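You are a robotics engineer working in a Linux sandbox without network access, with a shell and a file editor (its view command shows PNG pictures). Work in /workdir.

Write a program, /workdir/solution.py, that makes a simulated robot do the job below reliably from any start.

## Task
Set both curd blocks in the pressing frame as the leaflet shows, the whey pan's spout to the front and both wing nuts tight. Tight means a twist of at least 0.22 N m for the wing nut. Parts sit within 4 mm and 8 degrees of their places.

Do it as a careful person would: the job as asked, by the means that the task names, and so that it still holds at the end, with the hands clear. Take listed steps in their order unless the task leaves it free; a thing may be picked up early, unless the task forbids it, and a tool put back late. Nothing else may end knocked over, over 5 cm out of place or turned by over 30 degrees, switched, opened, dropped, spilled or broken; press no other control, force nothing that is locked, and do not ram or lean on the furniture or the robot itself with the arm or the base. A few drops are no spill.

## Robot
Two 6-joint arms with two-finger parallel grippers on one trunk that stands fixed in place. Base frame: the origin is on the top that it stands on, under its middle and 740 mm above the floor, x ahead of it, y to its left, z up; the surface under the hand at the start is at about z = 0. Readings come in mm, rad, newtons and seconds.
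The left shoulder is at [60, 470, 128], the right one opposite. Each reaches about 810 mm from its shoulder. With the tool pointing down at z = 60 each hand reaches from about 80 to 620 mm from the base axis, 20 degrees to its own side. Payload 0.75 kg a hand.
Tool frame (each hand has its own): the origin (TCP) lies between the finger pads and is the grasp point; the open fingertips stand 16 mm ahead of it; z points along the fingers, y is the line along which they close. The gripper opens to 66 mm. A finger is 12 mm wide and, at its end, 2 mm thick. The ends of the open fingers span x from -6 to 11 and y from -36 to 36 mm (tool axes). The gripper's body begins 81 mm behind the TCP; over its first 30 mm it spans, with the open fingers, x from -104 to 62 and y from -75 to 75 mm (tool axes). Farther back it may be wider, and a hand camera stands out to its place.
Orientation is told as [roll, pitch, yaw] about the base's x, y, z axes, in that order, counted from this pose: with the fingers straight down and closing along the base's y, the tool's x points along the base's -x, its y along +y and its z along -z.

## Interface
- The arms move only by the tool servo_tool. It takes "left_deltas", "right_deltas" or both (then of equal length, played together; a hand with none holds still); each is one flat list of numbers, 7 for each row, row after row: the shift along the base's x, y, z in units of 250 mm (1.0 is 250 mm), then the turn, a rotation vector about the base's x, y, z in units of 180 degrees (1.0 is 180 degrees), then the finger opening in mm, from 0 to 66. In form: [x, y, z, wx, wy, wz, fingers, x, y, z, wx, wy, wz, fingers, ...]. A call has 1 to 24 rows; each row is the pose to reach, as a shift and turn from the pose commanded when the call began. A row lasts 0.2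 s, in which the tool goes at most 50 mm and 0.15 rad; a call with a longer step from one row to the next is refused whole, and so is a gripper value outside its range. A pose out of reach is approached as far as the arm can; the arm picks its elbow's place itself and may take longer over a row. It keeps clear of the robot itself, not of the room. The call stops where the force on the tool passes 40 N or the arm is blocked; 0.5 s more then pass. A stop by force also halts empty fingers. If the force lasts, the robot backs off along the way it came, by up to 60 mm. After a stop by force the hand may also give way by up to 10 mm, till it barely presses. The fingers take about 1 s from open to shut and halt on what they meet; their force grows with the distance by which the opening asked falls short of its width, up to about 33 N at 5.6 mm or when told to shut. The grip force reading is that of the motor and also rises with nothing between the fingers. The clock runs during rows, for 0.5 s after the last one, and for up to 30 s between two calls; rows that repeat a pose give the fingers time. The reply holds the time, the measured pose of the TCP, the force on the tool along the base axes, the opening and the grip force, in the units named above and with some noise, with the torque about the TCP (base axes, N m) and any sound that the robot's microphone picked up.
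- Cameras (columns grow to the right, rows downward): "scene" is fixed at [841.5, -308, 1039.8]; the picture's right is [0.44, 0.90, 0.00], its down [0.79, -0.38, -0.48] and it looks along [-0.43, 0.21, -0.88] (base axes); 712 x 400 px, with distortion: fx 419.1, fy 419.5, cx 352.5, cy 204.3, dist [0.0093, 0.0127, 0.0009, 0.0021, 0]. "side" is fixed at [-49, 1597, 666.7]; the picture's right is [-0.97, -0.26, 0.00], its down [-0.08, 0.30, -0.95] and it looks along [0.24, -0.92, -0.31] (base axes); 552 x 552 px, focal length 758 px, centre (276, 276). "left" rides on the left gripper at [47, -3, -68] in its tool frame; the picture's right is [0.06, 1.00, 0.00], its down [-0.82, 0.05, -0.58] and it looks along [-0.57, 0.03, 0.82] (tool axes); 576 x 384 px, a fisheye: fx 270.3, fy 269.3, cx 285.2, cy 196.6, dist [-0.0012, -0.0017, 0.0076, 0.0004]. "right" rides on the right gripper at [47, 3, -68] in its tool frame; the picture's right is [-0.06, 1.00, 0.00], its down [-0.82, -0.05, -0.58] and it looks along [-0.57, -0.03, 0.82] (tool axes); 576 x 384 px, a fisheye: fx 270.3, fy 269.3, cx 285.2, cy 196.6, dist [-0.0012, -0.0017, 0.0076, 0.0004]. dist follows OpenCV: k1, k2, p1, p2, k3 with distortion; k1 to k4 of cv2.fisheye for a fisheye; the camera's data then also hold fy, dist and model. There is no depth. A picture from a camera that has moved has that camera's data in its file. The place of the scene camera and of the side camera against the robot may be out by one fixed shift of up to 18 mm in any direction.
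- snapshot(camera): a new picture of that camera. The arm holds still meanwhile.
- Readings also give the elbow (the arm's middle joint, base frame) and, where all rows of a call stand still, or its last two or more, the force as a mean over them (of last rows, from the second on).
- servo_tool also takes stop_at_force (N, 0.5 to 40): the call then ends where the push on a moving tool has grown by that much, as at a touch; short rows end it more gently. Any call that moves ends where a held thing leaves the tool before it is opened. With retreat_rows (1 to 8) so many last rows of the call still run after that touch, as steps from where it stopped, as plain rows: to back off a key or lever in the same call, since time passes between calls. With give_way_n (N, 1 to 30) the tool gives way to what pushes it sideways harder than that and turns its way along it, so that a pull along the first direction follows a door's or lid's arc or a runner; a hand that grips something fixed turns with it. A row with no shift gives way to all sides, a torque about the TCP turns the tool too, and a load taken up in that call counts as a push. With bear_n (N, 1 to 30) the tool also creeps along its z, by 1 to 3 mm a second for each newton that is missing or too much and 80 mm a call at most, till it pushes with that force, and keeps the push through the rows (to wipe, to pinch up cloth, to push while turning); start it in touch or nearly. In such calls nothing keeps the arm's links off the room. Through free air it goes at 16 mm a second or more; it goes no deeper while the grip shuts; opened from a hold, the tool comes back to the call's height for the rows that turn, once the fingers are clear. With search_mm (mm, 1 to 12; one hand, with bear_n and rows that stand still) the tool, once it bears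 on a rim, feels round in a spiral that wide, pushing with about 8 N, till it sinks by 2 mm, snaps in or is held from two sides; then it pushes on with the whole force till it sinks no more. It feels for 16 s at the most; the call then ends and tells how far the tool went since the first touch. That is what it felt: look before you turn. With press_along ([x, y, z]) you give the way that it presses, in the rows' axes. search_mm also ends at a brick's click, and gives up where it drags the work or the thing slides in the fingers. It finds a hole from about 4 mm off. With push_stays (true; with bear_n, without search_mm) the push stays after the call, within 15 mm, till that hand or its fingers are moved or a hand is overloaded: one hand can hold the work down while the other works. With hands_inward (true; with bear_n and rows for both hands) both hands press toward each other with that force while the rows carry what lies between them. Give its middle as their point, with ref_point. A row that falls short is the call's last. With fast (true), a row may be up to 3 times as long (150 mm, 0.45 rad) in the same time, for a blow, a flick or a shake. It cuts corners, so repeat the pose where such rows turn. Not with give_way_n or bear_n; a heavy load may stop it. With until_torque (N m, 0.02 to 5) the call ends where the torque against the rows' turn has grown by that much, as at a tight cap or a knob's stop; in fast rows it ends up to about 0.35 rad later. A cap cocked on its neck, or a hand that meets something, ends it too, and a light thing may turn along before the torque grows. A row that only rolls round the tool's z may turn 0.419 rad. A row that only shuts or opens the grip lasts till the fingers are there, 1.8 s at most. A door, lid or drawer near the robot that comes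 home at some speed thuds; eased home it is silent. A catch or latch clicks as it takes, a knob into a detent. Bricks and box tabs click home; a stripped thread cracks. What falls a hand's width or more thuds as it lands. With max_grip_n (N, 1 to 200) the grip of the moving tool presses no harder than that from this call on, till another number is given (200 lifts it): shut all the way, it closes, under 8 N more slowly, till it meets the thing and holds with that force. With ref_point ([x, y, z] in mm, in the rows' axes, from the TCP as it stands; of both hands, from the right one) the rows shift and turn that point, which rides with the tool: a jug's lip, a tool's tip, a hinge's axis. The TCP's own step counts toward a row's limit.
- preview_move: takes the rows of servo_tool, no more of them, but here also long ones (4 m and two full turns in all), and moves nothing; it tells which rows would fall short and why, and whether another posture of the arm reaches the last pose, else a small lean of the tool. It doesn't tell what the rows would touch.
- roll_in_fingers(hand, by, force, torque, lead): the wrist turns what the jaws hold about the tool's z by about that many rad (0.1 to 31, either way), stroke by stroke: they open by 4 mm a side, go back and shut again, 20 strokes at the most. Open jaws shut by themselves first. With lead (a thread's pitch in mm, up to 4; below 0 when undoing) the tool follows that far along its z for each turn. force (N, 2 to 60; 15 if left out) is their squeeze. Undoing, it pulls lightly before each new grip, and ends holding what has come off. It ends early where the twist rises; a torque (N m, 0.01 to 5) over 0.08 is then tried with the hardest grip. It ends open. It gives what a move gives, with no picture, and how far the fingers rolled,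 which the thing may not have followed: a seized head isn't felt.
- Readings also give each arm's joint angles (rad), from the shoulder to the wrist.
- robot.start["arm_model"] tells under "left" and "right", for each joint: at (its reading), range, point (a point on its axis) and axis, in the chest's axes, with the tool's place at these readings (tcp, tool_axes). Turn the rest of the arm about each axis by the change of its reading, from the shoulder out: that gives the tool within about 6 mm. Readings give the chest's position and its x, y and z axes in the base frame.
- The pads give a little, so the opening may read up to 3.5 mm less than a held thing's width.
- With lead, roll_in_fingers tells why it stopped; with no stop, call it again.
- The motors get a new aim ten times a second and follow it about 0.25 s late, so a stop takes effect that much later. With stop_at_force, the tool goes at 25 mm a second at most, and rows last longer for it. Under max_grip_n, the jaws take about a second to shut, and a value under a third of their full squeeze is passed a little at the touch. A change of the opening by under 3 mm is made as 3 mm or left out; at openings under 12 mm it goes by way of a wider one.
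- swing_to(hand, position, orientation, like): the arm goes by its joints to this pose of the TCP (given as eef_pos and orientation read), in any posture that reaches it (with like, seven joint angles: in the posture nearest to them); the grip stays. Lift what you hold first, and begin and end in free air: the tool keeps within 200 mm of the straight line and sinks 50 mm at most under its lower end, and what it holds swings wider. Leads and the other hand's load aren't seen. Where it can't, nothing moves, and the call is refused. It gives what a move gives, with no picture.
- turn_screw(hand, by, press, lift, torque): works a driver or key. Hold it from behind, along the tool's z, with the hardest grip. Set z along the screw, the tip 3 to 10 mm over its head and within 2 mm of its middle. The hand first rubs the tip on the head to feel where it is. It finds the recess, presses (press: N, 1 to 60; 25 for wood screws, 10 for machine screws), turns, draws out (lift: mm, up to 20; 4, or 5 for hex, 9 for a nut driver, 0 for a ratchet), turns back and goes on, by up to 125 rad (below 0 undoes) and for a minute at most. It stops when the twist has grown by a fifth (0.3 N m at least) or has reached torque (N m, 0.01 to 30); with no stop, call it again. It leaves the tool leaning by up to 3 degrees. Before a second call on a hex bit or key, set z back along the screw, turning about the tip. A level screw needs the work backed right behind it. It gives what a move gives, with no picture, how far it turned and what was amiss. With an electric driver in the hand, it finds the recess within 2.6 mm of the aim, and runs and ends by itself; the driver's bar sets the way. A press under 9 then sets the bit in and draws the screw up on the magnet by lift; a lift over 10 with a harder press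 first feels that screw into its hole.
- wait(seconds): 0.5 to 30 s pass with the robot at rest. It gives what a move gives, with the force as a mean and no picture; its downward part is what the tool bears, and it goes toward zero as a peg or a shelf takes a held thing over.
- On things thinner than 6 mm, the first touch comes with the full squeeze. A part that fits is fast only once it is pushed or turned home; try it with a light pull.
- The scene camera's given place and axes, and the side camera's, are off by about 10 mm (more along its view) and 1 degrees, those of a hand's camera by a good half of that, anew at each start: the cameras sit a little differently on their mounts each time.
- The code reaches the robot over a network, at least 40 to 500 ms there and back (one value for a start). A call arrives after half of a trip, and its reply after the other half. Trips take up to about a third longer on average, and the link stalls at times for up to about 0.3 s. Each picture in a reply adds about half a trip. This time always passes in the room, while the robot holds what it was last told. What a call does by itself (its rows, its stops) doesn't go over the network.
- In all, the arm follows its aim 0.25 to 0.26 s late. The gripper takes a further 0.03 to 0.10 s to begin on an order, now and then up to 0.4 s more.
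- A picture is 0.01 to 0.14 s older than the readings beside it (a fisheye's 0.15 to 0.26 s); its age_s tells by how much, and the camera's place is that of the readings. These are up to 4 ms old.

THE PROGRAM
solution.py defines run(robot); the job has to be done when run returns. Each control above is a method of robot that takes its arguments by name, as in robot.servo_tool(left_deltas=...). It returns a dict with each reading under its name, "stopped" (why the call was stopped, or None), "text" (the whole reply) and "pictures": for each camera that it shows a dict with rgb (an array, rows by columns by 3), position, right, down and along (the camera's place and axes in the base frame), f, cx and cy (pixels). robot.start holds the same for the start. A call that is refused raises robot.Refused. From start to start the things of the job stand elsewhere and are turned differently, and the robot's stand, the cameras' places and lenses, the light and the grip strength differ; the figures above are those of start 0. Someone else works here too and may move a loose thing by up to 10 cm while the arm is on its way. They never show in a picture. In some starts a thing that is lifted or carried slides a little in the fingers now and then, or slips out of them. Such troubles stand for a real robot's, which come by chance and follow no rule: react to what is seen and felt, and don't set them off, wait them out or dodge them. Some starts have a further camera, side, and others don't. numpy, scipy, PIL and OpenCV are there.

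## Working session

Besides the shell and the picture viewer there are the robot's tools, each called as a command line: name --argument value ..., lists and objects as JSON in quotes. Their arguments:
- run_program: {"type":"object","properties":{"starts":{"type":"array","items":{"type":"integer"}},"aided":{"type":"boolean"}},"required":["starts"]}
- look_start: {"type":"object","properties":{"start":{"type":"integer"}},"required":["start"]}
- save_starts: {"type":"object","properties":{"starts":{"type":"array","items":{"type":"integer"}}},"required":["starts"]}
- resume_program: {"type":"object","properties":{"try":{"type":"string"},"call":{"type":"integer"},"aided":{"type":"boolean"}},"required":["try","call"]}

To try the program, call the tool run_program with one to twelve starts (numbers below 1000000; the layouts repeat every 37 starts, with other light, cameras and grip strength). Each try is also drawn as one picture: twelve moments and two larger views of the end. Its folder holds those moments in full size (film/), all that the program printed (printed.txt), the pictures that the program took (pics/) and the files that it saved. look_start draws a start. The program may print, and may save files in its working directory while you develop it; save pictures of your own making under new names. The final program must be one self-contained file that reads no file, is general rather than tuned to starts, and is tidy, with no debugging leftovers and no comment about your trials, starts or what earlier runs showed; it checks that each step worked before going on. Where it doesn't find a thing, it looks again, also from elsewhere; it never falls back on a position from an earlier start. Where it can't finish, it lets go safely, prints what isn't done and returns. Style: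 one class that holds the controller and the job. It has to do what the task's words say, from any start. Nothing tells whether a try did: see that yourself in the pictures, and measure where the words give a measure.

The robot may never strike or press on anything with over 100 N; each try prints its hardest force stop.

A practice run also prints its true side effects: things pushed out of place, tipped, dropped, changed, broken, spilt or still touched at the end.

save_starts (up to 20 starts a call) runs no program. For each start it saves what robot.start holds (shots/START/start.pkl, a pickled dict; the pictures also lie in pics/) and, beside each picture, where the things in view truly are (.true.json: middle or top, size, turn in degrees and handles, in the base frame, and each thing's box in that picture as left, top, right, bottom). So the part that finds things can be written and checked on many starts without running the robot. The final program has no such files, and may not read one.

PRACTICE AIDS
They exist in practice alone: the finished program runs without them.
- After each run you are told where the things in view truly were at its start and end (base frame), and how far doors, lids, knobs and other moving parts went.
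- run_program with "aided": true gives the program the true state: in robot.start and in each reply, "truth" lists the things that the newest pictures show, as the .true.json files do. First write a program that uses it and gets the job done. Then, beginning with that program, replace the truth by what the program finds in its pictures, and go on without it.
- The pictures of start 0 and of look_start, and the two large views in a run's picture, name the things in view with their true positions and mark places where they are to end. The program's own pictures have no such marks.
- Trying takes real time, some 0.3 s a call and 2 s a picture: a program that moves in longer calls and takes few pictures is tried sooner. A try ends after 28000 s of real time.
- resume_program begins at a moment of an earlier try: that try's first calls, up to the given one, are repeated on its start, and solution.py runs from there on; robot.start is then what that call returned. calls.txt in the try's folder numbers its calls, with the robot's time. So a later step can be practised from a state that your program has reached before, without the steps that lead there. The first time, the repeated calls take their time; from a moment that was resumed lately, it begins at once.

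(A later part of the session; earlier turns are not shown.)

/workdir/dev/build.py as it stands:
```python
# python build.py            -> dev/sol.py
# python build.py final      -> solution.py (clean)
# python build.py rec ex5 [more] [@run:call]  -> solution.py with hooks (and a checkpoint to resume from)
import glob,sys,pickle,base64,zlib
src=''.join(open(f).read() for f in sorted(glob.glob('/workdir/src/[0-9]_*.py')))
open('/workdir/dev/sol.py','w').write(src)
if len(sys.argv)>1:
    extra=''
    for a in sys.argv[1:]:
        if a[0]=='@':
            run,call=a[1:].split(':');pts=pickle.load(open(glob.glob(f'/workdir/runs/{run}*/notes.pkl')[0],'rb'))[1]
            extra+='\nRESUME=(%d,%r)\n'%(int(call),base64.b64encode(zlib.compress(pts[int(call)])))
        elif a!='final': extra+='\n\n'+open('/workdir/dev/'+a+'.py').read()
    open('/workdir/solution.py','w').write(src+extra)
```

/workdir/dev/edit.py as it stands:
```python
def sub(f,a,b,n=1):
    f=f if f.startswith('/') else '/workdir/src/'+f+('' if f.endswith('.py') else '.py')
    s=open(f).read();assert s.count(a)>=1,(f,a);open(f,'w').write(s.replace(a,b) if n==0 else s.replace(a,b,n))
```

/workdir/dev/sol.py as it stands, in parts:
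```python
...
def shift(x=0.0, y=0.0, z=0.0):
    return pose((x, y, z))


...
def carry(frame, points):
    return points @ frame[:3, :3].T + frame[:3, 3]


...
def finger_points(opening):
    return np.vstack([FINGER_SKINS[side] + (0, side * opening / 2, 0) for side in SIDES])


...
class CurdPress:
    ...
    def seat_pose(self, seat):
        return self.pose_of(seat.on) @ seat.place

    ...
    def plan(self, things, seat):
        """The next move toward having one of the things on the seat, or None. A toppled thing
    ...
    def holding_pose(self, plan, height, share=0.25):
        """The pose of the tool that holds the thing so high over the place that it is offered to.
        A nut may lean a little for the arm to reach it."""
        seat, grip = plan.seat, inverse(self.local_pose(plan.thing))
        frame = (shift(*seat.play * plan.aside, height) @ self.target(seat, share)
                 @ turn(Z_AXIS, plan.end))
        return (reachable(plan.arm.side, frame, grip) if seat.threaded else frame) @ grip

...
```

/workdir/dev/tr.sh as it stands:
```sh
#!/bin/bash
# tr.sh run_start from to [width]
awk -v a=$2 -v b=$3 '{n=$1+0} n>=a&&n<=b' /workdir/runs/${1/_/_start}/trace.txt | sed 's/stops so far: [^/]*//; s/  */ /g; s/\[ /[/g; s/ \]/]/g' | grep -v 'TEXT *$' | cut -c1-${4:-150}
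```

```bash
cd /workdir/dev; for r in 056_117 056_129 056_97; do f=../runs/${r/_/_start}/trace.txt; a=$(grep "CHECKPOINT pad" $f | head -1 | cut -d' ' -f1); b=$(grep "CHECKPOINT bar" $f | cut -d' ' -f1); echo == $r; ./tr.sh $r $a $b 200 | awk '/PUT/{on=1} /TAKE/{print;on=0} on' | sed 's/|.*//; s/yaw [-0-9.]* //; s/look . pad //' | cut -c1-110; done
```

```text
== 056_117
352 TAKE pad left tilt 16 cost 0.4 lean 0 to 0 [271.6 79. -0.]
362 PUT [-21. 16.7 -7.8 4.7]
 364 sup 0.98 rel [1.7 -0.5 99.] lean 0.2 inhand [0.5 -0. 0.7] [0.2 -0.4 0.4] 
 367 sup 0.89 rel [-1.3 -2.2 26.3] lean 0.5 inhand [0.6 -0. 0.5] [0.1 -0.2 0.4] 
 368 glide err [1.1 0.3 -0.1] [-0.3 -0.2 0.2] F [3.3 -4.9 1.1] w 33.1 
 369 sup 0.94 rel [1.1 -0.1 12.3] lean 0.4 inhand [0.6 0. 0.4] [0. -0.1 0.4] 
 370 glide err [0.9 0.3 0.7] [-0.2 -0.3 0.1] F [-2.6 4.7 -1.3] w 33.1 
 371 sup 0.92 rel [0.6 0. 12.6] lean 0.3 inhand [0.7 0. 0.4] [-0. -0.1 0.4] 
 372 glide err [0.2 -0.4 0.5] [-0.3 -0.1 -0.] F [1.7 -2.2 1.5] w 33.1 
 373 sup 0.88 rel [-0.2 -0.7 12.3] lean 0.4 inhand [0.7 0. 0.3] [-0.1 -0. 0.4] 
 374 glide err [0.2 -0.1 0.1] [-0.2 -0.1 -0.1] F [-4.1 5.5 -2.8] w 33.1 
 375 sup 0.90 rel [0. -0.3 11.9] lean 0.2 inhand [0.7 0. 0.3] [-0.1 0. 0.5] 
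 376 glide err [0.5 -0.7 2.4] [-0.2 -0.3 -0.1] F [0.8 -1.7 2.5] w 33.1 
 377 sup 0.97 rel [0.3 -0.8 4.4] lean 0.4 inhand [0.8 0. 0.2] [-0.1 0.1 0.5] 
 378 glide err [0.3 -0.7 1.8] [-0.2 -0.1 0.1] F [-0.3 -0.6 1.6] w 33.1 
 379 glide err [0.7 -1. -0.6] [-0.2 -0.2 -0.] F [1.4 -1.7 2.7] w 33.1 
 380 glide err [0.3 -0.5 -0.7] [-0.1 -0. 0.4] F [0.8 -1.2 -0.8] w 33.1 
 381 fingers 49 -> 49.0 F [-0.7 -0.6 -1.8]
 382 glide err [0.7 0.4 0.2] [0.1 0. 0.] F [-5.7 6.9 -3.1] w 49.0 
 383 sup 0.91 rel [-0.4 0.3 -0.2] lean 0.1 
383 CHECKPOINT pad
383 TAKE pad left tilt 32 cost 1.3 lean 0 to 0 [538.4 241.1 -0.]
392 PUT [-22.5 19. -6.6 5.1]
 394 sup 0.94 rel [-2.7 1. 69.] lean 0.7 inhand [2.5 -0.1 -1.9] [0.1 2.6 -0.3] 
 396 sup 1.00 rel [0.2 -1.5 30.4] lean 0.4 inhand [2.5 -0.1 -1.9] [0. 2.6 -0.2] 
 398 glide err [0.2 0.2 2.6] [-0. 0. 0.1] F [5.6 -11.5 1.9] w 33.1 
 399 sup 0.93 rel [0.4 -0.1 15.4] lean 0.1 inhand [2.5 -0.1 -1.9] [0. 2.5 -0.2] 
 400 glide err [0.2 1.1 1.1] [-0.1 -0.2 0.] F [4.6 -7.7 0.1] w 33.1 
 401 sup 0.86 rel [0.3 0.8 13.2] lean 0.1 inhand [2.4 -0.1 -1.9] [0. 2.4 -0.2] 
 402 glide err [-0.3 0.8 -0.8] [0.1 0.1 0.1] F [-2.5 4.2 -0.3] w 33.1 
 403 sup 0.90 rel [-0.5 0.5 11.] lean 0.3 inhand [2.3 -0. -1.8] [0. 2.3 -0.2] 
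 404 glide err [0.8 -0.2 -2.7] [0.2 -0.1 -0.2] F [-2.2 4.7 -1.8] w 33.1 
 405 sup 0.91 rel [0.8 -0.3 9.3] lean 0.3 inhand [2.3 -0. -1.8] [0. 2.3 -0.2] 
 406 glide err [-1.6 1.5 -0.5] [0.1 0.3 0.1] F [3.2 -5.5 -0.7] w 33.1 
 407 sup 0.87 rel [-1.4 1.2 11.9] lean 0.3 inhand [2.2 -0. -1.8] [0. 2.2 -0.2] 
 408 glide err [-0.1 0.6 -2.5] [0.2 0.1 0.1] F [-4.4 10. -1.6] w 33.1 
 409 sup 0.90 rel [-0.3 0.5 9.4] lean 0.3 inhand [2.2 -0.1 -1.8] [-0. 2.2 -0.2] 
 410 glide err [0.5 -0.9 0.9] [-0.2 -0. 0.1] F [-1.3 2.4 -2.8] w 33.1 
 411 sup 0.87 rel [0.9 -1. 12.9] lean 0.1 inhand [2.2 -0. -1.7] [0. 2.2 -0.2] 
 412 glide err [0.1 0. 3.2] [-0.4 -0.3 -0.1] F [5.6 -9.9 2.3] w 33.1 
 413 sup 0.94 rel [0.1 -0.6 5.5] lean 0.5 inhand [2.2 -0.1 -1.7] [-0. 2.2 -0.2] 
 414 glide err [-0.4 0.1 3.7] [-0.4 -0.1 0.2] F [-0.4 0.6 3.8] w 33.1 
 415 sup 0.94 rel [-0.5 -0.4 5.5] lean 0.4 inhand [2.1 -0.1 -1.7] [-0. 2.2 -0.1] 
 416 glide err [0.3 -0.1 -2.2] [0.2 -0. -0.1] F [-5.3 9.2 -2.3] w 33.1 
 417 sup 0.87 rel [0.4 -0.3 10.2] lean 0.2 inhand [2.1 -0. -1.7] [-0. 2.2 -0.1] 
 418 glide err [0.4 -0.7 1.5] [-0. 0.1 0.] F [5. -9.6 1.1] w 33.1 
 419 sup 0.98 rel [0.5 -1. 4.] lean 0.1 inhand [2.1 -0. -1.7] [-0. 2.1 -0.1] 
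 420 glide err [0.5 -0.2 2.2] [-0.2 0. 0.1] F [5.3 -9.1 1.] w 33.1 
 421 glide err [0.3 -0.1 2.6] [-0.1 -0.1 -0.2] F [2.4 -2.6 0.] w 33.1 
 422 glide err [0.2 0.9 -1.1] [0.1 -0.1 -0.1] F [2.3 -5.5 1.3] w 33.1 
 423 fingers 49 -> 49.0 F [1.4 -3.9 1.3]
 424 glide err [-0.7 -1. -3.] [0. 0.1 -0.4] F [-5.1 9.1 -2.5] w 49.0 
 425 sup 0.93 rel [0.2 0.7 -0.2] lean 0.2 
425 CHECKPOINT bar
425 TAKE bar left tilt 32 cost 1.2 lean 0 to 0 [369.6 434.9 0.1]
== 056_129
342 TAKE pad left tilt 0 cost 0.2 lean 0 to 0 [184.2 62.3 -0.1]
355 PUT [-23.7 15.1 -7.1 8.3]
 357 sup 0.91 rel [4.3 1.6 66.3] lean 0.3 inhand [3. -0.2 0.2] [0.1 -0.3 -0.1] 
 359 sup 0.97 rel [1.2 0.7 22.4] lean 0.3 inhand [3. -0.2 0.2] [0. -0.5 -0.1] 
 360 glide err [1.1 1.2 0.5] [0.2 0.1 -0.4] F [4.8 -8.5 2.] w 33.0 
 361 sup 0.94 rel [1.1 1. 13.] lean 0.2 inhand [3. -0.2 0.2] [0. -0.5 -0.1] 
 362 glide err [1.3 1.5 0.8] [0.1 0.2 -0.3] F [3.1 -6. 1.5] w 33.0 
 363 sup 0.94 rel [1.6 1.5 12.8] lean 0.2 inhand [3. -0.2 0.2] [0. -0.4 -0.1] 
 364 glide err [1.5 1.5 0.6] [-0. 0.1 -0.3] F [4.7 -7.7 1.3] w 33.0 
 365 sup 0.95 rel [1.7 1.4 12.6] lean 0.2 inhand [3. -0.2 0.2] [-0. -0.4 -0.1] 
 366 glide err [1.8 1.8 -1.3] [0. 0.1 -0.4] F [-3.7 6.5 -2.9] w 33.0 
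 367 sup 0.95 rel [2.4 1.7 10.7] lean 0.0 inhand [3. -0.2 0.2] [0. -0.4 -0.1] 
 368 glide err [2.8 0.8 -0.3] [-0.2 -0.2 -0.3] F [-4. 7. -2.8] w 33.0 
 369 sup 0.94 rel [2.9 0.8 11.6] lean 0.2 inhand [3. -0.2 0.2] [0. -0.4 -0.1] 
 370 glide err [1.5 0.5 0.9] [-0. -0.1 -0.3] F [-2.6 5.3 -3.] w 33.0 
 371 sup 0.91 rel [1.7 0.4 12.9] lean 0.1 inhand [3. -0.2 0.1] [-0. -0.4 -0.1] 
 372 glide err [0.5 1.6 -3.2] [0.2 0.2 -0.3] F [3. -5.5 2.8] w 33.0 
 373 sup 0.95 rel [0.8 1.7 8.6] lean 0.4 inhand [3. -0.2 0.1] [-0.1 -0.4 -0.1] 
 374 glide err [1.1 0.9 1.1] [-0. 0. -0.6] F [1.3 -2.8 1.7] w 33.0 
 375 sup 0.94 rel [1.2 0.7 3.2] lean 0.0 inhand [3. -0.2 0.1] [-0.1 -0.4 -0.1] 
 376 glide err [0.8 0.9 0.1] [0.2 0.1 -0.6] F [-1.4 -0.5 1.4] w 33.0 
 377 glide err [1.1 0. 0.1] [-0. -0.1 -0.6] F [3.8 -6. 1.2] w 33.0 
 378 glide err [0.6 0.6 -0.7] [0. 0.1 -0.3] F [3.2 -5.6 1.5] w 33.0 
 379 fingers 49 -> 49.0 F [2.9 -4. -0.9]
 380 glide err [0.3 0.7 -1.4] [0. 0.1 -0.1] F [-0.9 1.1 -3.3] w 49.0 
 381 sup 0.91 rel [0.6 0.6 -0.1] lean 0.1 
381 CHECKPOINT pad
381 TAKE pad left tilt 16 cost 0.6 lean 0 to 0 [66.7 139.8 -0.]
390 PUT [-23. 14.9 -10.6 8.4]
 392 sup 0.90 rel [-52.2 109.1 38.2] lean 0.2 inhand [1. -0.3 1.] [-0.1 0.4 0.4] 
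 394 sup 0.99 rel [3.3 3.2 24.4] lean 0.4 inhand [1.2 -0.3 0.7] [-0.1 0.6 0.4] 
 395 glide err [-0.3 0.5 -2.3] [0.4 0.4 -0.1] F [0.1 1.1 1.3] w 32.6 
 396 sup 1.00 rel [-0.2 0.4 9.8] lean 0.6 inhand [1.3 -0.3 0.6] [-0.2 0.7 0.4] 
 397 glide err [-0.7 1. -2.4] [0.1 0.2 -0.1] F [5.1 -9.5 2.2] w 32.6 
 398 sup 1.00 rel [-0.4 0.7 9.6] lean 0.3 inhand [1.4 -0.3 0.5] [-0.2 0.7 0.4] 
 399 glide err [0.1 0.9 -2.1] [0.2 0.1 -0.1] F [-2.9 6.4 -2.8] w 32.6 
 400 sup 1.00 rel [0.5 0.9 9.8] lean 0.2 inhand [1.4 -0.3 0.5] [-0.3 0.7 0.4] 
 401 glide err [0.8 0.3 3.] [-0. 0. -0.1] F [-4.3 8.3 -2.4] w 32.6 
 402 sup 0.99 rel [0.9 -0.2 14.7] lean 0.1 inhand [1.4 -0.3 0.5] [-0.3 0.8 0.5] 
 403 glide err [0.3 0.2 1.] [-0. 0.1 -0.1] F [3.1 -4.8 2.9] w 32.6 
 404 sup 0.98 rel [0.6 0.1 13.1] lean 0.1 inhand [1.4 -0.3 0.4] [-0.3 0.8 0.5] 
 405 glide err [-0.4 0.6 -2.2] [0.2 0. -0.2] F [2.3 -3.9 3.1] w 32.6 
 406 sup 0.97 rel [-0.3 0.3 -0.3] lean 0.2 inhand [1.5 -0.3 0.4] [-0.3 0.8 0.5] 
 407 fingers 49 -> 48.6 F [2.3 -4.2 2.7]
 408 glide err [-0.7 -0. -0.] [-0.1 -0. -0.4] F [-4.2 9.5 -4.] w 48.6 
 409 sup 0.96 rel [-0.9 0.7 -0.2] lean 0.2 
409 CHECKPOINT bar
409 TAKE bar left tilt 8 cost 0.4 lean 0 to 0 [462.5 217.2 -0.]
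== 056_97
316 TAKE pad left tilt 16 cost 0.5 lean 0 to 0 [187.7 193.6 -0.]
326 PUT [-22.4 19.3 -7.1 7.6]
 328 sup 0.95 rel [-1.3 1.2 68.7] lean 0.2 inhand [0.4 0. -0.8] [-0.2 -0.2 0.1] 
 331 sup 0.86 rel [-0.4 -0.6 23.6] lean 0.2 inhand [0.5 0. -0.9] [-0.3 -0.1 0.1] 
 332 glide err [-0.8 0.9 -0.1] [0.1 0.2 0.1] F [4.9 -6.4 1.5] w 32.7 
 333 sup 0.91 rel [-0.7 0.5 12.3] lean 0.2 inhand [0.5 0. -1.] [-0.3 -0.1 0.1] 
 334 glide err [0.8 -1.4 -1.5] [-0.2 -0.1 -0.3] F [-5.3 7.8 -2.8] w 32.7 
 335 sup 0.93 rel [0.8 -1.7 10.5] lean 0.2 inhand [0.5 0. -1.] [-0.4 -0.1 0.1] 
 336 glide err [-0.3 1.6 -0.3] [0.2 0. -0.2] F [6.7 -8.6 1.3] w 32.7 
 337 sup 0.90 rel [-0.4 1.1 11.8] lean 0.2 inhand [0.5 0. -1.] [-0.4 -0.1 0.1] 
 338 glide err [0.1 -0.4 0.3] [-0.1 -0.1 -0.] F [-4.3 6.5 -1.2] w 32.7 
 339 sup 0.93 rel [0.2 -0.5 12.3] lean 0.1 inhand [0.5 0. -1.1] [-0.4 -0.1 0.1] 
 340 glide err [0.4 -0.2 -1.] [-0. 0. 0.] F [1.6 -0.7 2.2] w 32.7 
 341 sup 0.93 rel [0.1 -0.4 0.9] lean 0.1 inhand [0.5 0.1 -1.1] [-0.4 -0.2 0.1] 
 342 fingers 49 -> 48.8 F [-1.2 0.8 2.7]
 343 glide err [0.4 0.6 -2.1] [0. -0. 0.2] F [-3.3 5.4 -2.1] w 48.8 
 344 sup 0.84 rel [-0.5 0.7 -0.2] lean 0.2 
344 CHECKPOINT pad
344 TAKE pad left tilt 32 cost 1.3 lean 0 to 0 [238. 356. -0.]
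352 PUT [-19.9 19.9 -8.5 8.6]
 355 sup 0.87 rel [2. -0.8 127.2] lean 4.4 inhand [-0.4 -0. -0.1] [0. -0.1 0.] 
 357 sup 0.94 rel [0.1 0.5 22.6] lean 0.2 inhand [-0.4 -0.1 -0.1] [-0. -0.2 -0.] 
 358 glide err [-1.1 0.7 3.4] [0.1 -0. -0.] F [4.8 -10.5 1.8] w 33.0 
 359 sup 0.94 rel [-1.2 0.5 15.7] lean 0.1 inhand [-0.4 -0.1 -0.1] [-0. -0.5 -0.] 
 360 glide err [-0.5 -0.9 -1.9] [0. 0.1 0.1] F [-5.1 9.2 -2.1] w 33.0 
 361 sup 0.67 rel [-0.1 -1. 10.3] lean 0.1 inhand [-0.4 -0.1 -0.1] [-0. -0.5 -0.] 
 362 glide err [-0.4 1.4 -2.1] [0.3 0.3 0.1] F [5.9 -10.7 1.] w 33.0 
 363 sup 0.89 rel [-0.8 1.1 9.8] lean 0.3 inhand [-0.5 -0.2 -0.1] [-0.1 -0.7 -0.1] 
 364 glide err [0.3 0.7 -1.4] [0.1 0.3 0.1] F [-5.4 9.1 -2.4] w 33.0 
 365 sup 0.90 rel [-2.3 2.5 13.5] lean 10.2 inhand [0.7 -0.7 4.] [-0.8 9.2 -0.5] 
 366 glide err [-0.9 -0.3 -0.3] [0.1 0.3 -0.3] F [4.2 -8.9 -0.3] w 33.0 
 367 sup 0.99 rel [1.4 -0.4 9.2] lean 1.3 inhand [0.7 0.2 1.8] [-0.8 7.6 -0.5] 
 368 glide err [-0.8 -0.3 -0.9] [0.1 0.2 -0.2] F [-3.7 9. -2.5] w 33.0 
 369 sup 0.98 rel [-0.9 -0.5 10.8] lean 0.1 inhand [0.7 0.2 1.7] [-0.9 7.2 -0.6] 
 370 glide err [-0.6 -0.2 -1.] [0.3 0.3 0.1] F [-4.4 7.9 -1.4] w 33.0 
 371 sup 0.99 rel [-0.5 -0.4 10.8] lean 0.3 inhand [0.7 0.3 1.7] [-1. 7.1 -0.7] 
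 372 glide err [0.2 0.5 -0.7] [0.1 -0. 0.2] F [0.7 -1.1 2.4] w 33.0 
 373 sup 1.00 rel [0.1 0.5 1.2] lean 0.1 inhand [0.7 0.3 1.7] [-1. 7.1 -0.7] 
 374 fingers 49 -> 48.8 F [-0.4 0.6 1.8]
 375 glide err [-0. -0.6 0.] [0.1 0.3 0.] F [0.3 -2.2 -3.2] w 48.8 
 376 sup 0.86 rel [0.5 -0.2 -0.1] lean 0.2 
376 CHECKPOINT bar
376 TAKE bar left tilt 32 cost 1.6 lean 0 to 0 [512.8 141.8 0.]
```

```bash
cd /workdir/dev; python - <<'E'
from edit import sub
sub('6_skills','''        """Lowers the held thing the rest of its way; False if something holds it up. With a curd
        the fingertips stay above the mould's mouth, in which they could not open."""
        seat = plan.seat

        def goal():
            tool = self.holding_pose(plan, seat.drop, 0.6)
            if plan.thing.kind == 'curd' and seat.on:
                tips = carry(tool, finger_points(0))[:, 2].min() - self.seat_pose(seat)[2, 3]
                tool = shift(z=max(seat.rims[0] + 4.5 - tips, 0)) @ tool
            return tool
''','''        """Lowers the held thing the rest of its way; False if something holds it up. With a curd
        the fingertips stay above the mould's mouth, in which they could not open."""
        seat = plan.seat

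        def goal():
            if plan.thing.kind != 'curd' or seat.on is None:
                return self.holding_pose(plan, seat.drop, 1.2)
            tool = self.holding_pose(plan, seat.drop, 0.6)
            tips = carry(tool, finger_points(0))[:, 2].min() - self.seat_pose(seat)[2, 3]
            return shift(z=max(seat.rims[0] + 4.5 - tips, 0)) @ tool
''')
sub('6_skills','shifted by up to a share of its play toward','shifted by up to so many times its play toward')
E
python build.py rec ex5
```

```text
(no output)
```

run_program --starts '[130,131,132,133,134,135,136,137,138,139,140,141]'

```text
start 130: the program ran to its end; ended at 1281 s after 722 calls; force stops 0; side effects: none; picture: runs/057_start130/film.png
truly, at the start (base frame, mm): whey pan middle [260.0, 296.0, 9.0], turned -101.0 degrees; mould guide middle [443.0, 234.0, 15.0], turned -65.0 degrees; baby mould middle [520.0, -255.0, 33.0], turned 115.0 degrees; curd block middle [394.0, -198.0, 23.0], turned -60.0 degrees; mould follower middle [244.0, 43.0, 18.0], turned -92.0 degrees; press spring middle [216.0, -347.0, 20.0], turned 70.0 degrees; spring pad middle [282.0, 488.0, 9.0], turned 94.0 degrees; baby mould middle [691.0, -349.0, 33.0], turned 17.0 degrees; curd block middle [418.0, -342.0, 23.0], turned -92.0 degrees; mould follower middle [289.0, -379.0, 18.0], turned -177.0 degrees; press spring middle [628.0, -278.0, 20.0], turned 67.0 degrees; spring pad middle [444.0, 471.0, 9.0], turned 142.0 degrees; pressing bar middle [551.0, 279.0, 9.0], turned -90.0 degrees; wing nut middle [175.0, -140.0, 13.0], turned 22.0 degrees; wing nut middle [240.0, -232.0, 13.0], turned -91.0 degrees
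truly, at the end (base frame, mm): whey pan middle [353.0, 9.0, 29.0], turned -90.0 degrees; mould guide middle [371.0, 9.0, 39.0], turned -90.0 degrees; baby mould middle [370.0, 58.0, 57.0], turned 145.0 degrees; curd block middle [371.0, 58.0, 51.0], turned -18.0 degrees; mould follower middle [371.0, 58.0, 92.0], turned -77.0 degrees; press spring middle [369.0, -36.0, 106.0], turned 131.0 degrees; spring pad middle [370.0, 59.0, 127.0], turned 33.0 degrees; baby mould middle [371.0, -38.0, 57.0], turned -13.0 degrees; curd block middle [369.0, -37.0, 51.0], turned -61.0 degrees; mould follower middle [371.0, -37.0, 92.0], turned -135.0 degrees; press spring middle [370.0, 59.0, 106.0], turned 111.0 degrees; spring pad middle [369.0, -36.0, 127.0], turned 130.0 degrees; pressing bar middle [370.0, 10.0, 146.0], turned -90.0 degrees; wing nut middle [370.0, 118.0, 167.0], turned -84.0 degrees; wing nut middle [370.0, -98.0, 167.0], turned 13.0 degrees
calls 722 cpu 78 15 2

start 131: the program ran to its end; ended at 1539 s after 871 calls; force stops 0; side effects: none; picture: runs/057_start131/film.png
truly, at the start (base frame, mm): whey pan middle [198.0, 314.0, 9.0], turned -54.0 degrees; mould guide middle [442.0, 421.0, 15.0], turned -86.0 degrees; baby mould middle [470.0, 10.0, 33.0], turned 98.0 degrees; curd block middle [500.0, -66.0, 23.0], turned 175.0 degrees; mould follower middle [94.0, -314.0, 18.0], turned 17.0 degrees; press spring middle [370.0, -394.0, 20.0], turned 21.0 degrees; spring pad middle [291.0, 139.0, 9.0], turned -1.0 degrees; baby mould middle [332.0, -259.0, 33.0], turned -145.0 degrees; curd block middle [449.0, -254.0, 23.0], turned -11.0 degrees; mould follower middle [548.0, -214.0, 18.0], turned -168.0 degrees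; press spring middle [93.0, -156.0, 20.0], turned -20.0 degrees; spring pad middle [329.0, 552.0, 9.0], turned 134.0 degrees; pressing bar middle [539.0, 291.0, 9.0], turned -87.0 degrees; wing nut middle [172.0, -85.0, 13.0], turned 10.0 degrees; wing nut middle [275.0, -135.0, 13.0], turned -20.0 degrees
truly, at the end (base frame, mm): whey pan middle [353.0, 60.0, 29.0], turned -90.0 degrees; mould guide middle [369.0, 59.0, 39.0], turned -90.0 degrees; baby mould middle [369.0, 12.0, 57.0], turned 45.0 degrees; curd block middle [368.0, 12.0, 51.0], turned -172.0 degrees; mould follower middle [369.0, 12.0, 92.0], turned 121.0 degrees; press spring middle [369.0, 11.0, 106.0], turned -87.0 degrees; spring pad middle [369.0, 11.0, 127.0], turned -91.0 degrees; baby mould middle [369.0, 106.0, 57.0], turned -86.0 degrees; curd block middle [368.0, 107.0, 51.0], turned 63.0 degrees; mould follower middle [369.0, 108.0, 92.0], turned -109.0 degrees; press spring middle [369.0, 109.0, 106.0], turned 98.0 degrees; pressing bar middle [370.0, 59.0, 146.0], turned -90.0 degrees; wing nut middle [370.0, -48.0, 167.0], turned 151.0 degrees; wing nut middle [370.0, 168.0, 167.0], turned 82.0 degrees
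calls 871 cpu 113 15 2

start 132: the program ran to its end; ended at 1564 s after 795 calls; force stops 0; side effects: none; picture: runs/057_start132/film.png
truly, at the start (base frame, mm): whey pan middle [195.0, 103.0, 9.0], turned -98.0 degrees; mould guide middle [460.0, 247.0, 15.0], turned -20.0 degrees; baby mould middle [464.0, -232.0, 33.0], turned -60.0 degrees; curd block middle [376.0, -259.0, 23.0], turned -114.0 degrees; mould follower middle [231.0, -290.0, 18.0], turned 179.0 degrees; press spring middle [166.0, -189.0, 20.0], turned 27.0 degrees; spring pad middle [306.0, 231.0, 9.0], turned -4.0 degrees; baby mould middle [498.0, -394.0, 33.0], turned 7.0 degrees; curd block middle [409.0, -407.0, 23.0], turned -74.0 degrees; mould follower middle [257.0, -567.0, 18.0], turned 22.0 degrees; press spring middle [304.0, -302.0, 20.0], turned -151.0 degrees; spring pad middle [80.0, 148.0, 9.0], turned -43.0 degrees; pressing bar middle [438.0, -17.0, 9.0], turned -99.0 degrees; wing nut middle [177.0, -322.0, 13.0], turned -94.0 degrees; wing nut middle [317.0, -406.0, 13.0], turned 39.0 degrees; leaflet middle [632.0, -105.0, 133.0], turned -92.0 degrees
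truly, at the end (base frame, mm): whey pan middle [304.0, -90.0, 29.0], turned -90.0 degrees; mould guide middle [320.0, -90.0, 39.0], turned -90.0 degrees; baby mould middle [319.0, -138.0, 57.0], turned -46.0 degrees; curd block middle [318.0, -139.0, 51.0], turned -69.0 degrees; mould follower middle [320.0, -138.0, 92.0], turned 149.0 degrees; press spring middle [321.0, -138.0, 106.0], turned -2.0 degrees; spring pad middle [319.0, -41.0, 127.0], turned 12.0 degrees; baby mould middle [320.0, -42.0, 57.0], turned 53.0 degrees; curd block middle [322.0, -41.0, 51.0], turned -26.0 degrees; mould follower middle [320.0, -41.0, 92.0], turned 105.0 degrees; press spring middle [320.0, -40.0, 106.0], turned -120.0 degrees; spring pad middle [320.0, -138.0, 127.0], turned 62.0 degrees; pressing bar middle [320.0, -90.0, 146.0], turned -90.0 degrees; wing nut middle [320.0, 18.0, 167.0], turned 83.0 degrees; wing nut middle [320.0, -198.0, 167.0], turned -173.0 degrees
calls 795 cpu 77 15 2

start 133: the program ran to its end; ended at 1271 s after 738 calls; force stops 0; side effects: none; picture: runs/057_start133/film.png
truly, at the start (base frame, mm): whey pan middle [169.0, 129.0, 9.0], turned -75.0 degrees; mould guide middle [370.0, 226.0, 15.0], turned -88.0 degrees; baby mould middle [611.0, -329.0, 33.0], turned -163.0 degrees; curd block middle [453.0, -160.0, 23.0], turned -66.0 degrees; mould follower middle [271.0, -491.0, 18.0], turned 18.0 degrees; press spring middle [440.0, -494.0, 20.0], turned 1.0 degrees; spring pad middle [214.0, 360.0, 9.0], turned 61.0 degrees; baby mould middle [484.0, -343.0, 33.0], turned -3.0 degrees; curd block middle [290.0, -368.0, 23.0], turned -115.0 degrees; mould follower middle [186.0, -149.0, 18.0], turned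 -128.0 degrees; press spring middle [200.0, -435.0, 20.0], turned -158.0 degrees; spring pad middle [137.0, 298.0, 9.0], turned -84.0 degrees; pressing bar middle [458.0, 260.0, 9.0], turned -88.0 degrees; wing nut middle [278.0, -207.0, 13.0], turned -129.0 degrees; wing nut middle [209.0, -277.0, 13.0], turned 136.0 degrees
truly, at the end (base frame, mm): whey pan middle [304.0, -39.0, 29.0], turned -90.0 degrees; mould guide middle [320.0, -40.0, 39.0], turned 90.0 degrees; baby mould middle [320.0, -88.0, 57.0], turned -11.0 degrees; curd block middle [321.0, -90.0, 51.0], turned -45.0 degrees; mould follower middle [321.0, -88.0, 92.0], turned 79.0 degrees; press spring middle [320.0, 8.0, 106.0], turned 47.0 degrees; spring pad middle [320.0, 9.0, 127.0], turned -104.0 degrees; baby mould middle [320.0, 9.0, 57.0], turned 43.0 degrees; curd block middle [319.0, 7.0, 51.0], turned -99.0 degrees; mould follower middle [320.0, 9.0, 92.0], turned -157.0 degrees; press spring middle [321.0, -89.0, 106.0], turned -129.0 degrees; spring pad middle [320.0, -88.0, 127.0], turned 111.0 degrees; pressing bar middle [320.0, -40.0, 146.0], turned 90.0 degrees; wing nut middle [320.0, 68.0, 167.0], turned 42.0 degrees; wing nut middle [320.0, -148.0, 167.0], turned -166.0 degrees
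calls 738 cpu 66 15 2

start 134: the program ran to its end; ended at 1339 s after 710 calls; force stops 0; side effects: none; picture: runs/057_start134/film.png
truly, at the start (base frame, mm): whey pan middle [286.0, 217.0, 9.0], turned -90.0 degrees; mould guide middle [405.0, 245.0, 15.0], turned -88.0 degrees; baby mould middle [488.0, -236.0, 33.0], turned -167.0 degrees; curd block middle [370.0, -256.0, 23.0], turned -47.0 degrees; mould follower middle [238.0, -545.0, 18.0], turned -179.0 degrees; press spring middle [122.0, -235.0, 20.0], turned -8.0 degrees; spring pad middle [234.0, 355.0, 9.0], turned 73.0 degrees; baby mould middle [476.0, -106.0, 33.0], turned 152.0 degrees; curd block middle [345.0, -390.0, 23.0], turned 87.0 degrees; mould follower middle [553.0, -350.0, 18.0], turned 70.0 degrees; press spring middle [591.0, -420.0, 20.0], turned 23.0 degrees; spring pad middle [185.0, 193.0, 9.0], turned -105.0 degrees; pressing bar middle [511.0, 144.0, 9.0], turned -89.0 degrees; wing nut middle [207.0, -137.0, 13.0], turned -67.0 degrees; wing nut middle [234.0, -333.0, 13.0], turned -72.0 degrees
truly, at the end (base frame, mm): whey pan middle [354.0, -40.0, 29.0], turned -90.0 degrees; mould guide middle [371.0, -39.0, 39.0], turned 90.0 degrees; baby mould middle [371.0, 9.0, 57.0], turned -134.0 degrees; curd block middle [369.0, -88.0, 51.0], turned -18.0 degrees; mould follower middle [371.0, -87.0, 92.0], turned -105.0 degrees; press spring middle [371.0, -88.0, 106.0], turned 23.0 degrees; spring pad middle [370.0, -87.0, 127.0], turned -107.0 degrees; baby mould middle [370.0, -88.0, 57.0], turned 49.0 degrees; curd block middle [369.0, 8.0, 51.0], turned 137.0 degrees; mould follower middle [370.0, 9.0, 92.0], turned 114.0 degrees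; press spring middle [370.0, 9.0, 106.0], turned 84.0 degrees; spring pad middle [370.0, 9.0, 127.0], turned -119.0 degrees; pressing bar middle [371.0, -41.0, 146.0], turned -90.0 degrees; wing nut middle [370.0, -148.0, 167.0], turned 10.0 degrees; wing nut middle [370.0, 68.0, 167.0], turned 92.0 degrees
calls 710 cpu 69 15 2

start 135: the program ran to its end; ended at 1489 s after 758 calls; force stops 0; side effects: none; picture: runs/057_start135/film.png
truly, at the start (base frame, mm): whey pan middle [294.0, 255.0, 9.0], turned -90.0 degrees; mould guide middle [474.0, 333.0, 15.0], turned 130.0 degrees; baby mould middle [531.0, -264.0, 33.0], turned 78.0 degrees; curd block middle [402.0, -211.0, 23.0], turned -120.0 degrees; mould follower middle [171.0, 21.0, 18.0], turned -89.0 degrees; press spring middle [626.0, -336.0, 20.0], turned 45.0 degrees; spring pad middle [152.0, 353.0, 9.0], turned 73.0 degrees; baby mould middle [510.0, -149.0, 33.0], turned 138.0 degrees; curd block middle [431.0, -317.0, 23.0], turned -128.0 degrees; mould follower middle [201.0, -372.0, 18.0], turned -163.0 degrees; press spring middle [404.0, -517.0, 20.0], turned 47.0 degrees; spring pad middle [132.0, 152.0, 9.0], turned -19.0 degrees; pressing bar middle [479.0, 76.0, 9.0], turned 121.0 degrees; wing nut middle [341.0, -306.0, 13.0], turned -125.0 degrees; wing nut middle [133.0, -283.0, 13.0], turned -52.0 degrees; leaflet middle [682.0, 14.0, 133.0], turned -92.0 degrees
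truly, at the end (base frame, mm): whey pan middle [353.0, -39.0, 29.0], turned -90.0 degrees; mould guide middle [370.0, -40.0, 39.0], turned -90.0 degrees; baby mould middle [370.0, -88.0, 57.0], turned 76.0 degrees; curd block middle [371.0, -87.0, 51.0], turned -60.0 degrees; mould follower middle [371.0, 9.0, 92.0], turned -120.0 degrees; press spring middle [371.0, 10.0, 106.0], turned 88.0 degrees; spring pad middle [371.0, -89.0, 127.0], turned -108.0 degrees; baby mould middle [370.0, 8.0, 57.0], turned -178.0 degrees; curd block middle [369.0, 7.0, 51.0], turned -101.0 degrees; mould follower middle [371.0, -87.0, 92.0], turned -150.0 degrees; press spring middle [371.0, -87.0, 106.0], turned 111.0 degrees; spring pad middle [370.0, 10.0, 127.0], turned 10.0 degrees; pressing bar middle [371.0, -40.0, 146.0], turned 90.0 degrees; wing nut middle [370.0, -148.0, 167.0], turned 9.0 degrees; wing nut middle [370.0, 68.0, 167.0], turned 91.0 degrees
calls 758 cpu 72 15 2

start 136: the program ran to its end; ended at 1329 s after 679 calls; force stops 0; side effects: none; picture: runs/057_start136/film.png
truly, at the start (base frame, mm): whey pan middle [104.0, 277.0, 9.0], turned -105.0 degrees; mould guide middle [251.0, 297.0, 15.0], turned -86.0 degrees; baby mould middle [357.0, 74.0, 33.0], turned -148.0 degrees; curd block middle [373.0, -109.0, 23.0], turned -111.0 degrees; mould follower middle [109.0, -90.0, 18.0], turned -99.0 degrees; press spring middle [226.0, -326.0, 20.0], turned -85.0 degrees; spring pad middle [129.0, 45.0, 9.0], turned 88.0 degrees; baby mould middle [256.0, -242.0, 33.0], turned -25.0 degrees; curd block middle [353.0, -288.0, 23.0], turned -68.0 degrees; mould follower middle [201.0, -440.0, 18.0], turned -174.0 degrees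; press spring middle [12.0, -240.0, 20.0], turned 120.0 degrees; spring pad middle [272.0, 547.0, 9.0], turned -62.0 degrees; pressing bar middle [358.0, 267.0, 9.0], turned 89.0 degrees; wing nut middle [88.0, -166.0, 13.0], turned -113.0 degrees; wing nut middle [117.0, -305.0, 13.0], turned 89.0 degrees; leaflet middle [544.0, 51.0, 133.0], turned -90.0 degrees
truly, at the end (base frame, mm): whey pan middle [203.0, 9.0, 29.0], turned -90.0 degrees; mould guide middle [221.0, 10.0, 39.0], turned -90.0 degrees; baby mould middle [221.0, -37.0, 57.0], turned -161.0 degrees; curd block middle [220.0, -39.0, 51.0], turned -137.0 degrees; mould follower middle [220.0, 58.0, 92.0], turned -99.0 degrees; press spring middle [221.0, -37.0, 106.0], turned -55.0 degrees; spring pad middle [220.0, -38.0, 127.0], turned 13.0 degrees; baby mould middle [221.0, 58.0, 57.0], turned -10.0 degrees; curd block middle [220.0, 56.0, 51.0], turned -27.0 degrees; mould follower middle [220.0, -37.0, 92.0], turned -115.0 degrees; press spring middle [220.0, 58.0, 106.0], turned 89.0 degrees; spring pad middle [221.0, 58.0, 127.0], turned -153.0 degrees; pressing bar middle [220.0, 10.0, 146.0], turned 90.0 degrees; wing nut middle [220.0, -98.0, 167.0], turned -17.0 degrees; wing nut middle [220.0, 118.0, 167.0], turned 76.0 degrees; cordless electrode middle [695.0, -470.0, 263.0], turned 0.0 degrees
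calls 679 cpu 67 15 2

start 137: the program ran to its end; ended at 1535 s after 764 calls; force stops 1, the hardest at 40 N; side effects: none; picture: runs/057_start137/film.png
truly, at the start (base frame, mm): whey pan middle [242.0, 201.0, 9.0], turned -106.0 degrees; mould guide middle [386.0, 215.0, 15.0], turned -86.0 degrees; baby mould middle [473.0, -111.0, 33.0], turned -108.0 degrees; curd block middle [411.0, -317.0, 23.0], turned 117.0 degrees; mould follower middle [194.0, -163.0, 18.0], turned -8.0 degrees; press spring middle [165.0, -312.0, 20.0], turned -177.0 degrees; spring pad middle [399.0, 415.0, 9.0], turned 156.0 degrees; baby mould middle [520.0, -416.0, 33.0], turned 121.0 degrees; curd block middle [299.0, -458.0, 23.0], turned 148.0 degrees; mould follower middle [66.0, -321.0, 18.0], turned 140.0 degrees; press spring middle [278.0, -617.0, 20.0], turned 158.0 degrees; spring pad middle [363.0, 355.0, 9.0], turned -112.0 degrees; pressing bar middle [480.0, 159.0, 9.0], turned -96.0 degrees; wing nut middle [218.0, -246.0, 13.0], turned -76.0 degrees; wing nut middle [202.0, -418.0, 13.0], turned -37.0 degrees; leaflet middle [642.0, -98.0, 133.0], turned -91.0 degrees
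truly, at the end (base frame, mm): whey pan middle [303.0, -90.0, 29.0], turned -90.0 degrees; mould guide middle [320.0, -89.0, 39.0], turned 90.0 degrees; baby mould middle [320.0, -138.0, 57.0], turned 146.0 degrees; curd block middle [321.0, -39.0, 51.0], turned 147.0 degrees; mould follower middle [320.0, -139.0, 92.0], turned -21.0 degrees; press spring middle [320.0, -40.0, 106.0], turned -179.0 degrees; spring pad middle [320.0, -41.0, 127.0], turned 81.0 degrees; baby mould middle [320.0, -40.0, 57.0], turned -174.0 degrees; curd block middle [320.0, -139.0, 51.0], turned -152.0 degrees; mould follower middle [320.0, -41.0, 92.0], turned 111.0 degrees; press spring middle [320.0, -140.0, 106.0], turned -113.0 degrees; spring pad middle [321.0, -140.0, 127.0], turned 51.0 degrees; pressing bar middle [320.0, -90.0, 146.0], turned -90.0 degrees; wing nut middle [320.0, -198.0, 167.0], turned -169.0 degrees; wing nut middle [320.0, 18.0, 167.0], turned -96.0 degrees
calls 764 cpu 70 15 2

start 138: the program ran to its end; ended at 1291 s after 732 calls; force stops 0; side effects: none; picture: runs/057_start138/film.png
truly, at the start (base frame, mm): whey pan middle [161.0, 162.0, 9.0], turned -78.0 degrees; mould guide middle [321.0, 186.0, 15.0], turned -110.0 degrees; baby mould middle [657.0, -380.0, 33.0], turned 60.0 degrees; curd block middle [332.0, -239.0, 23.0], turned -75.0 degrees; mould follower middle [244.0, -320.0, 18.0], turned 2.0 degrees; press spring middle [349.0, -330.0, 20.0], turned -114.0 degrees; spring pad middle [466.0, 448.0, 9.0], turned -15.0 degrees; baby mould middle [436.0, -487.0, 33.0], turned -127.0 degrees; curd block middle [454.0, -347.0, 23.0], turned 43.0 degrees; mould follower middle [225.0, -418.0, 18.0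], turned 155.0 degrees; press spring middle [452.0, -220.0, 20.0], turned -160.0 degrees; spring pad middle [364.0, 364.0, 9.0], turned -63.0 degrees; pressing bar middle [515.0, 254.0, 9.0], turned -87.0 degrees; wing nut middle [239.0, -195.0, 13.0], turned -58.0 degrees; wing nut middle [136.0, -294.0, 13.0], turned -106.0 degrees
truly, at the end (base frame, mm): whey pan middle [353.0, -39.0, 29.0], turned -90.0 degrees; mould guide middle [370.0, -40.0, 39.0], turned 91.0 degrees; baby mould middle [370.0, -88.0, 57.0], turned 1.0 degrees; curd block middle [371.0, -88.0, 51.0], turned -55.0 degrees; mould follower middle [370.0, 8.0, 92.0], turned 18.0 degrees; press spring middle [370.0, -86.0, 106.0], turned -74.0 degrees; spring pad middle [369.0, -86.0, 127.0], turned -17.0 degrees; baby mould middle [370.0, 7.0, 57.0], turned -68.0 degrees; curd block middle [368.0, 6.0, 51.0], turned 89.0 degrees; mould follower middle [371.0, -87.0, 92.0], turned -179.0 degrees; press spring middle [370.0, 9.0, 106.0], turned -144.0 degrees; spring pad middle [370.0, 9.0, 127.0], turned -63.0 degrees; pressing bar middle [370.0, -40.0, 146.0], turned 90.0 degrees; wing nut middle [370.0, -148.0, 167.0], turned 9.0 degrees; wing nut middle [370.0, 68.0, 167.0], turned 91.0 degrees
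calls 732 cpu 66 15 2

start 139: the program ran to its end; ended at 1335 s after 692 calls; force stops 0; side effects: none; picture: runs/057_start139/film.png
truly, at the start (base frame, mm): whey pan middle [187.0, 276.0, 9.0], turned -78.0 degrees; mould guide middle [356.0, 280.0, 15.0], turned -90.0 degrees; baby mould middle [457.0, -131.0, 33.0], turned -179.0 degrees; curd block middle [382.0, -197.0, 23.0], turned -100.0 degrees; mould follower middle [250.0, -490.0, 18.0], turned -90.0 degrees; press spring middle [212.0, -195.0, 20.0], turned 52.0 degrees; spring pad middle [108.0, 78.0, 9.0], turned -58.0 degrees; baby mould middle [444.0, -407.0, 33.0], turned -106.0 degrees; curd block middle [293.0, -200.0, 23.0], turned 78.0 degrees; mould follower middle [500.0, -310.0, 18.0], turned 21.0 degrees; press spring middle [366.0, -427.0, 20.0], turned -125.0 degrees; spring pad middle [208.0, 448.0, 9.0], turned -11.0 degrees; pressing bar middle [480.0, 89.0, 9.0], turned 91.0 degrees; wing nut middle [204.0, -113.0, 13.0], turned 78.0 degrees; wing nut middle [149.0, -247.0, 13.0], turned -99.0 degrees; leaflet middle [627.0, 10.0, 133.0], turned -89.0 degrees
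truly, at the end (base frame, mm): whey pan middle [303.0, 10.0, 29.0], turned -89.0 degrees; mould guide middle [320.0, 10.0, 39.0], turned -89.0 degrees; baby mould middle [321.0, -37.0, 57.0], turned -179.0 degrees; curd block middle [321.0, -37.0, 51.0], turned -87.0 degrees; mould follower middle [321.0, -37.0, 92.0], turned -31.0 degrees; press spring middle [321.0, -37.0, 106.0], turned 53.0 degrees; spring pad middle [321.0, 60.0, 127.0], turned -118.0 degrees; baby mould middle [320.0, 59.0, 57.0], turned -47.0 degrees; curd block middle [321.0, 59.0, 51.0], turned 92.0 degrees; mould follower middle [321.0, 59.0, 92.0], turned 65.0 degrees; press spring middle [321.0, 59.0, 106.0], turned -36.0 degrees; spring pad middle [320.0, -37.0, 127.0], turned 140.0 degrees; pressing bar middle [320.0, 10.0, 146.0], turned 90.0 degrees; wing nut middle [320.0, 118.0, 167.0], turned -90.0 degrees; wing nut middle [320.0, -98.0, 167.0], turned 17.0 degrees
calls 692 cpu 68 15 2

start 140: the program ran to its end; ended at 1444 s after 764 calls; force stops 0; side effects: none; picture: runs/057_start140/film.png
truly, at the start (base frame, mm): whey pan middle [193.0, 243.0, 9.0], turned -40.0 degrees; mould guide middle [362.0, 283.0, 15.0], turned 94.0 degrees; baby mould middle [224.0, -118.0, 33.0], turned -145.0 degrees; curd block middle [332.0, -186.0, 23.0], turned -81.0 degrees; mould follower middle [444.0, -63.0, 18.0], turned -71.0 degrees; press spring middle [214.0, -293.0, 20.0], turned 120.0 degrees; spring pad middle [339.0, 428.0, 9.0], turned 175.0 degrees; baby mould middle [449.0, -209.0, 33.0], turned 156.0 degrees; curd block middle [419.0, -290.0, 23.0], turned -94.0 degrees; mould follower middle [315.0, -409.0, 18.0], turned -5.0 degrees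; press spring middle [422.0, -471.0, 20.0], turned -103.0 degrees; spring pad middle [406.0, 445.0, 9.0], turned 97.0 degrees; pressing bar middle [482.0, 261.0, 9.0], turned 89.0 degrees; wing nut middle [242.0, -223.0, 13.0], turned -79.0 degrees; wing nut middle [146.0, -279.0, 13.0], turned -119.0 degrees; leaflet middle [635.0, 4.0, 133.0], turned -90.0 degrees
truly, at the end (base frame, mm): whey pan middle [302.0, 11.0, 29.0], turned -90.0 degrees; mould guide middle [320.0, 10.0, 39.0], turned 90.0 degrees; baby mould middle [320.0, 57.0, 57.0], turned -146.0 degrees; curd block middle [320.0, -39.0, 51.0], turned -65.0 degrees; mould follower middle [320.0, 57.0, 92.0], turned -42.0 degrees; press spring middle [321.0, 58.0, 106.0], turned 133.0 degrees; spring pad middle [320.0, -36.0, 127.0], turned 161.0 degrees; baby mould middle [321.0, -38.0, 57.0], turned 137.0 degrees; curd block middle [321.0, 56.0, 51.0], turned -49.0 degrees; mould follower middle [321.0, -37.0, 92.0], turned 40.0 degrees; press spring middle [321.0, -37.0, 106.0], turned -47.0 degrees; spring pad middle [321.0, 58.0, 127.0], turned 40.0 degrees; pressing bar middle [319.0, 11.0, 146.0], turned 90.0 degrees; wing nut middle [320.0, 118.0, 167.0], turned 88.0 degrees; wing nut middle [320.0, -98.0, 167.0], turned 16.0 degrees
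calls 764 cpu 78 15 2

start 141: the program ran to its end; ended at 1743 s after 774 calls; force stops 0; side effects: none; picture: runs/057_start141/film.png
truly, at the start (base frame, mm): whey pan middle [285.0, 286.0, 9.0], turned -90.0 degrees; mould guide middle [398.0, 334.0, 15.0], turned 90.0 degrees; baby mould middle [610.0, -330.0, 33.0], turned 133.0 degrees; curd block middle [323.0, -121.0, 23.0], turned -71.0 degrees; mould follower middle [176.0, 122.0, 18.0], turned -148.0 degrees; press spring middle [150.0, -356.0, 20.0], turned -161.0 degrees; spring pad middle [99.0, 242.0, 9.0], turned 48.0 degrees; baby mould middle [527.0, -65.0, 33.0], turned 163.0 degrees; curd block middle [396.0, -269.0, 23.0], turned 150.0 degrees; mould follower middle [254.0, -27.0, 18.0], turned -157.0 degrees; press spring middle [433.0, -193.0, 20.0], turned 58.0 degrees; spring pad middle [341.0, 565.0, 9.0], turned 129.0 degrees; pressing bar middle [505.0, 150.0, 9.0], turned 85.0 degrees; wing nut middle [170.0, -41.0, 13.0], turned -106.0 degrees; wing nut middle [307.0, -297.0, 13.0], turned -100.0 degrees
truly, at the end (base frame, mm): whey pan middle [354.0, 60.0, 29.0], turned -90.0 degrees; mould guide middle [370.0, 60.0, 39.0], turned 90.0 degrees; baby mould middle [370.0, 108.0, 57.0], turned -179.0 degrees; curd block middle [371.0, 11.0, 51.0], turned -22.0 degrees; mould follower middle [370.0, 11.0, 92.0], turned -133.0 degrees; press spring middle [370.0, 12.0, 106.0], turned 64.0 degrees; spring pad middle [370.0, 109.0, 127.0], turned 78.0 degrees; baby mould middle [370.0, 12.0, 57.0], turned 106.0 degrees; curd block middle [369.0, 108.0, 51.0], turned -145.0 degrees; mould follower middle [370.0, 108.0, 92.0], turned -126.0 degrees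; press spring middle [370.0, 109.0, 106.0], turned -32.0 degrees; spring pad middle [370.0, 12.0, 127.0], turned 86.0 degrees; pressing bar middle [370.0, 61.0, 146.0], turned 90.0 degrees; wing nut middle [370.0, 168.0, 167.0], turned 98.0 degrees; wing nut middle [370.0, -48.0, 167.0], turned 13.0 degrees
calls 774 cpu 84 15 2
```

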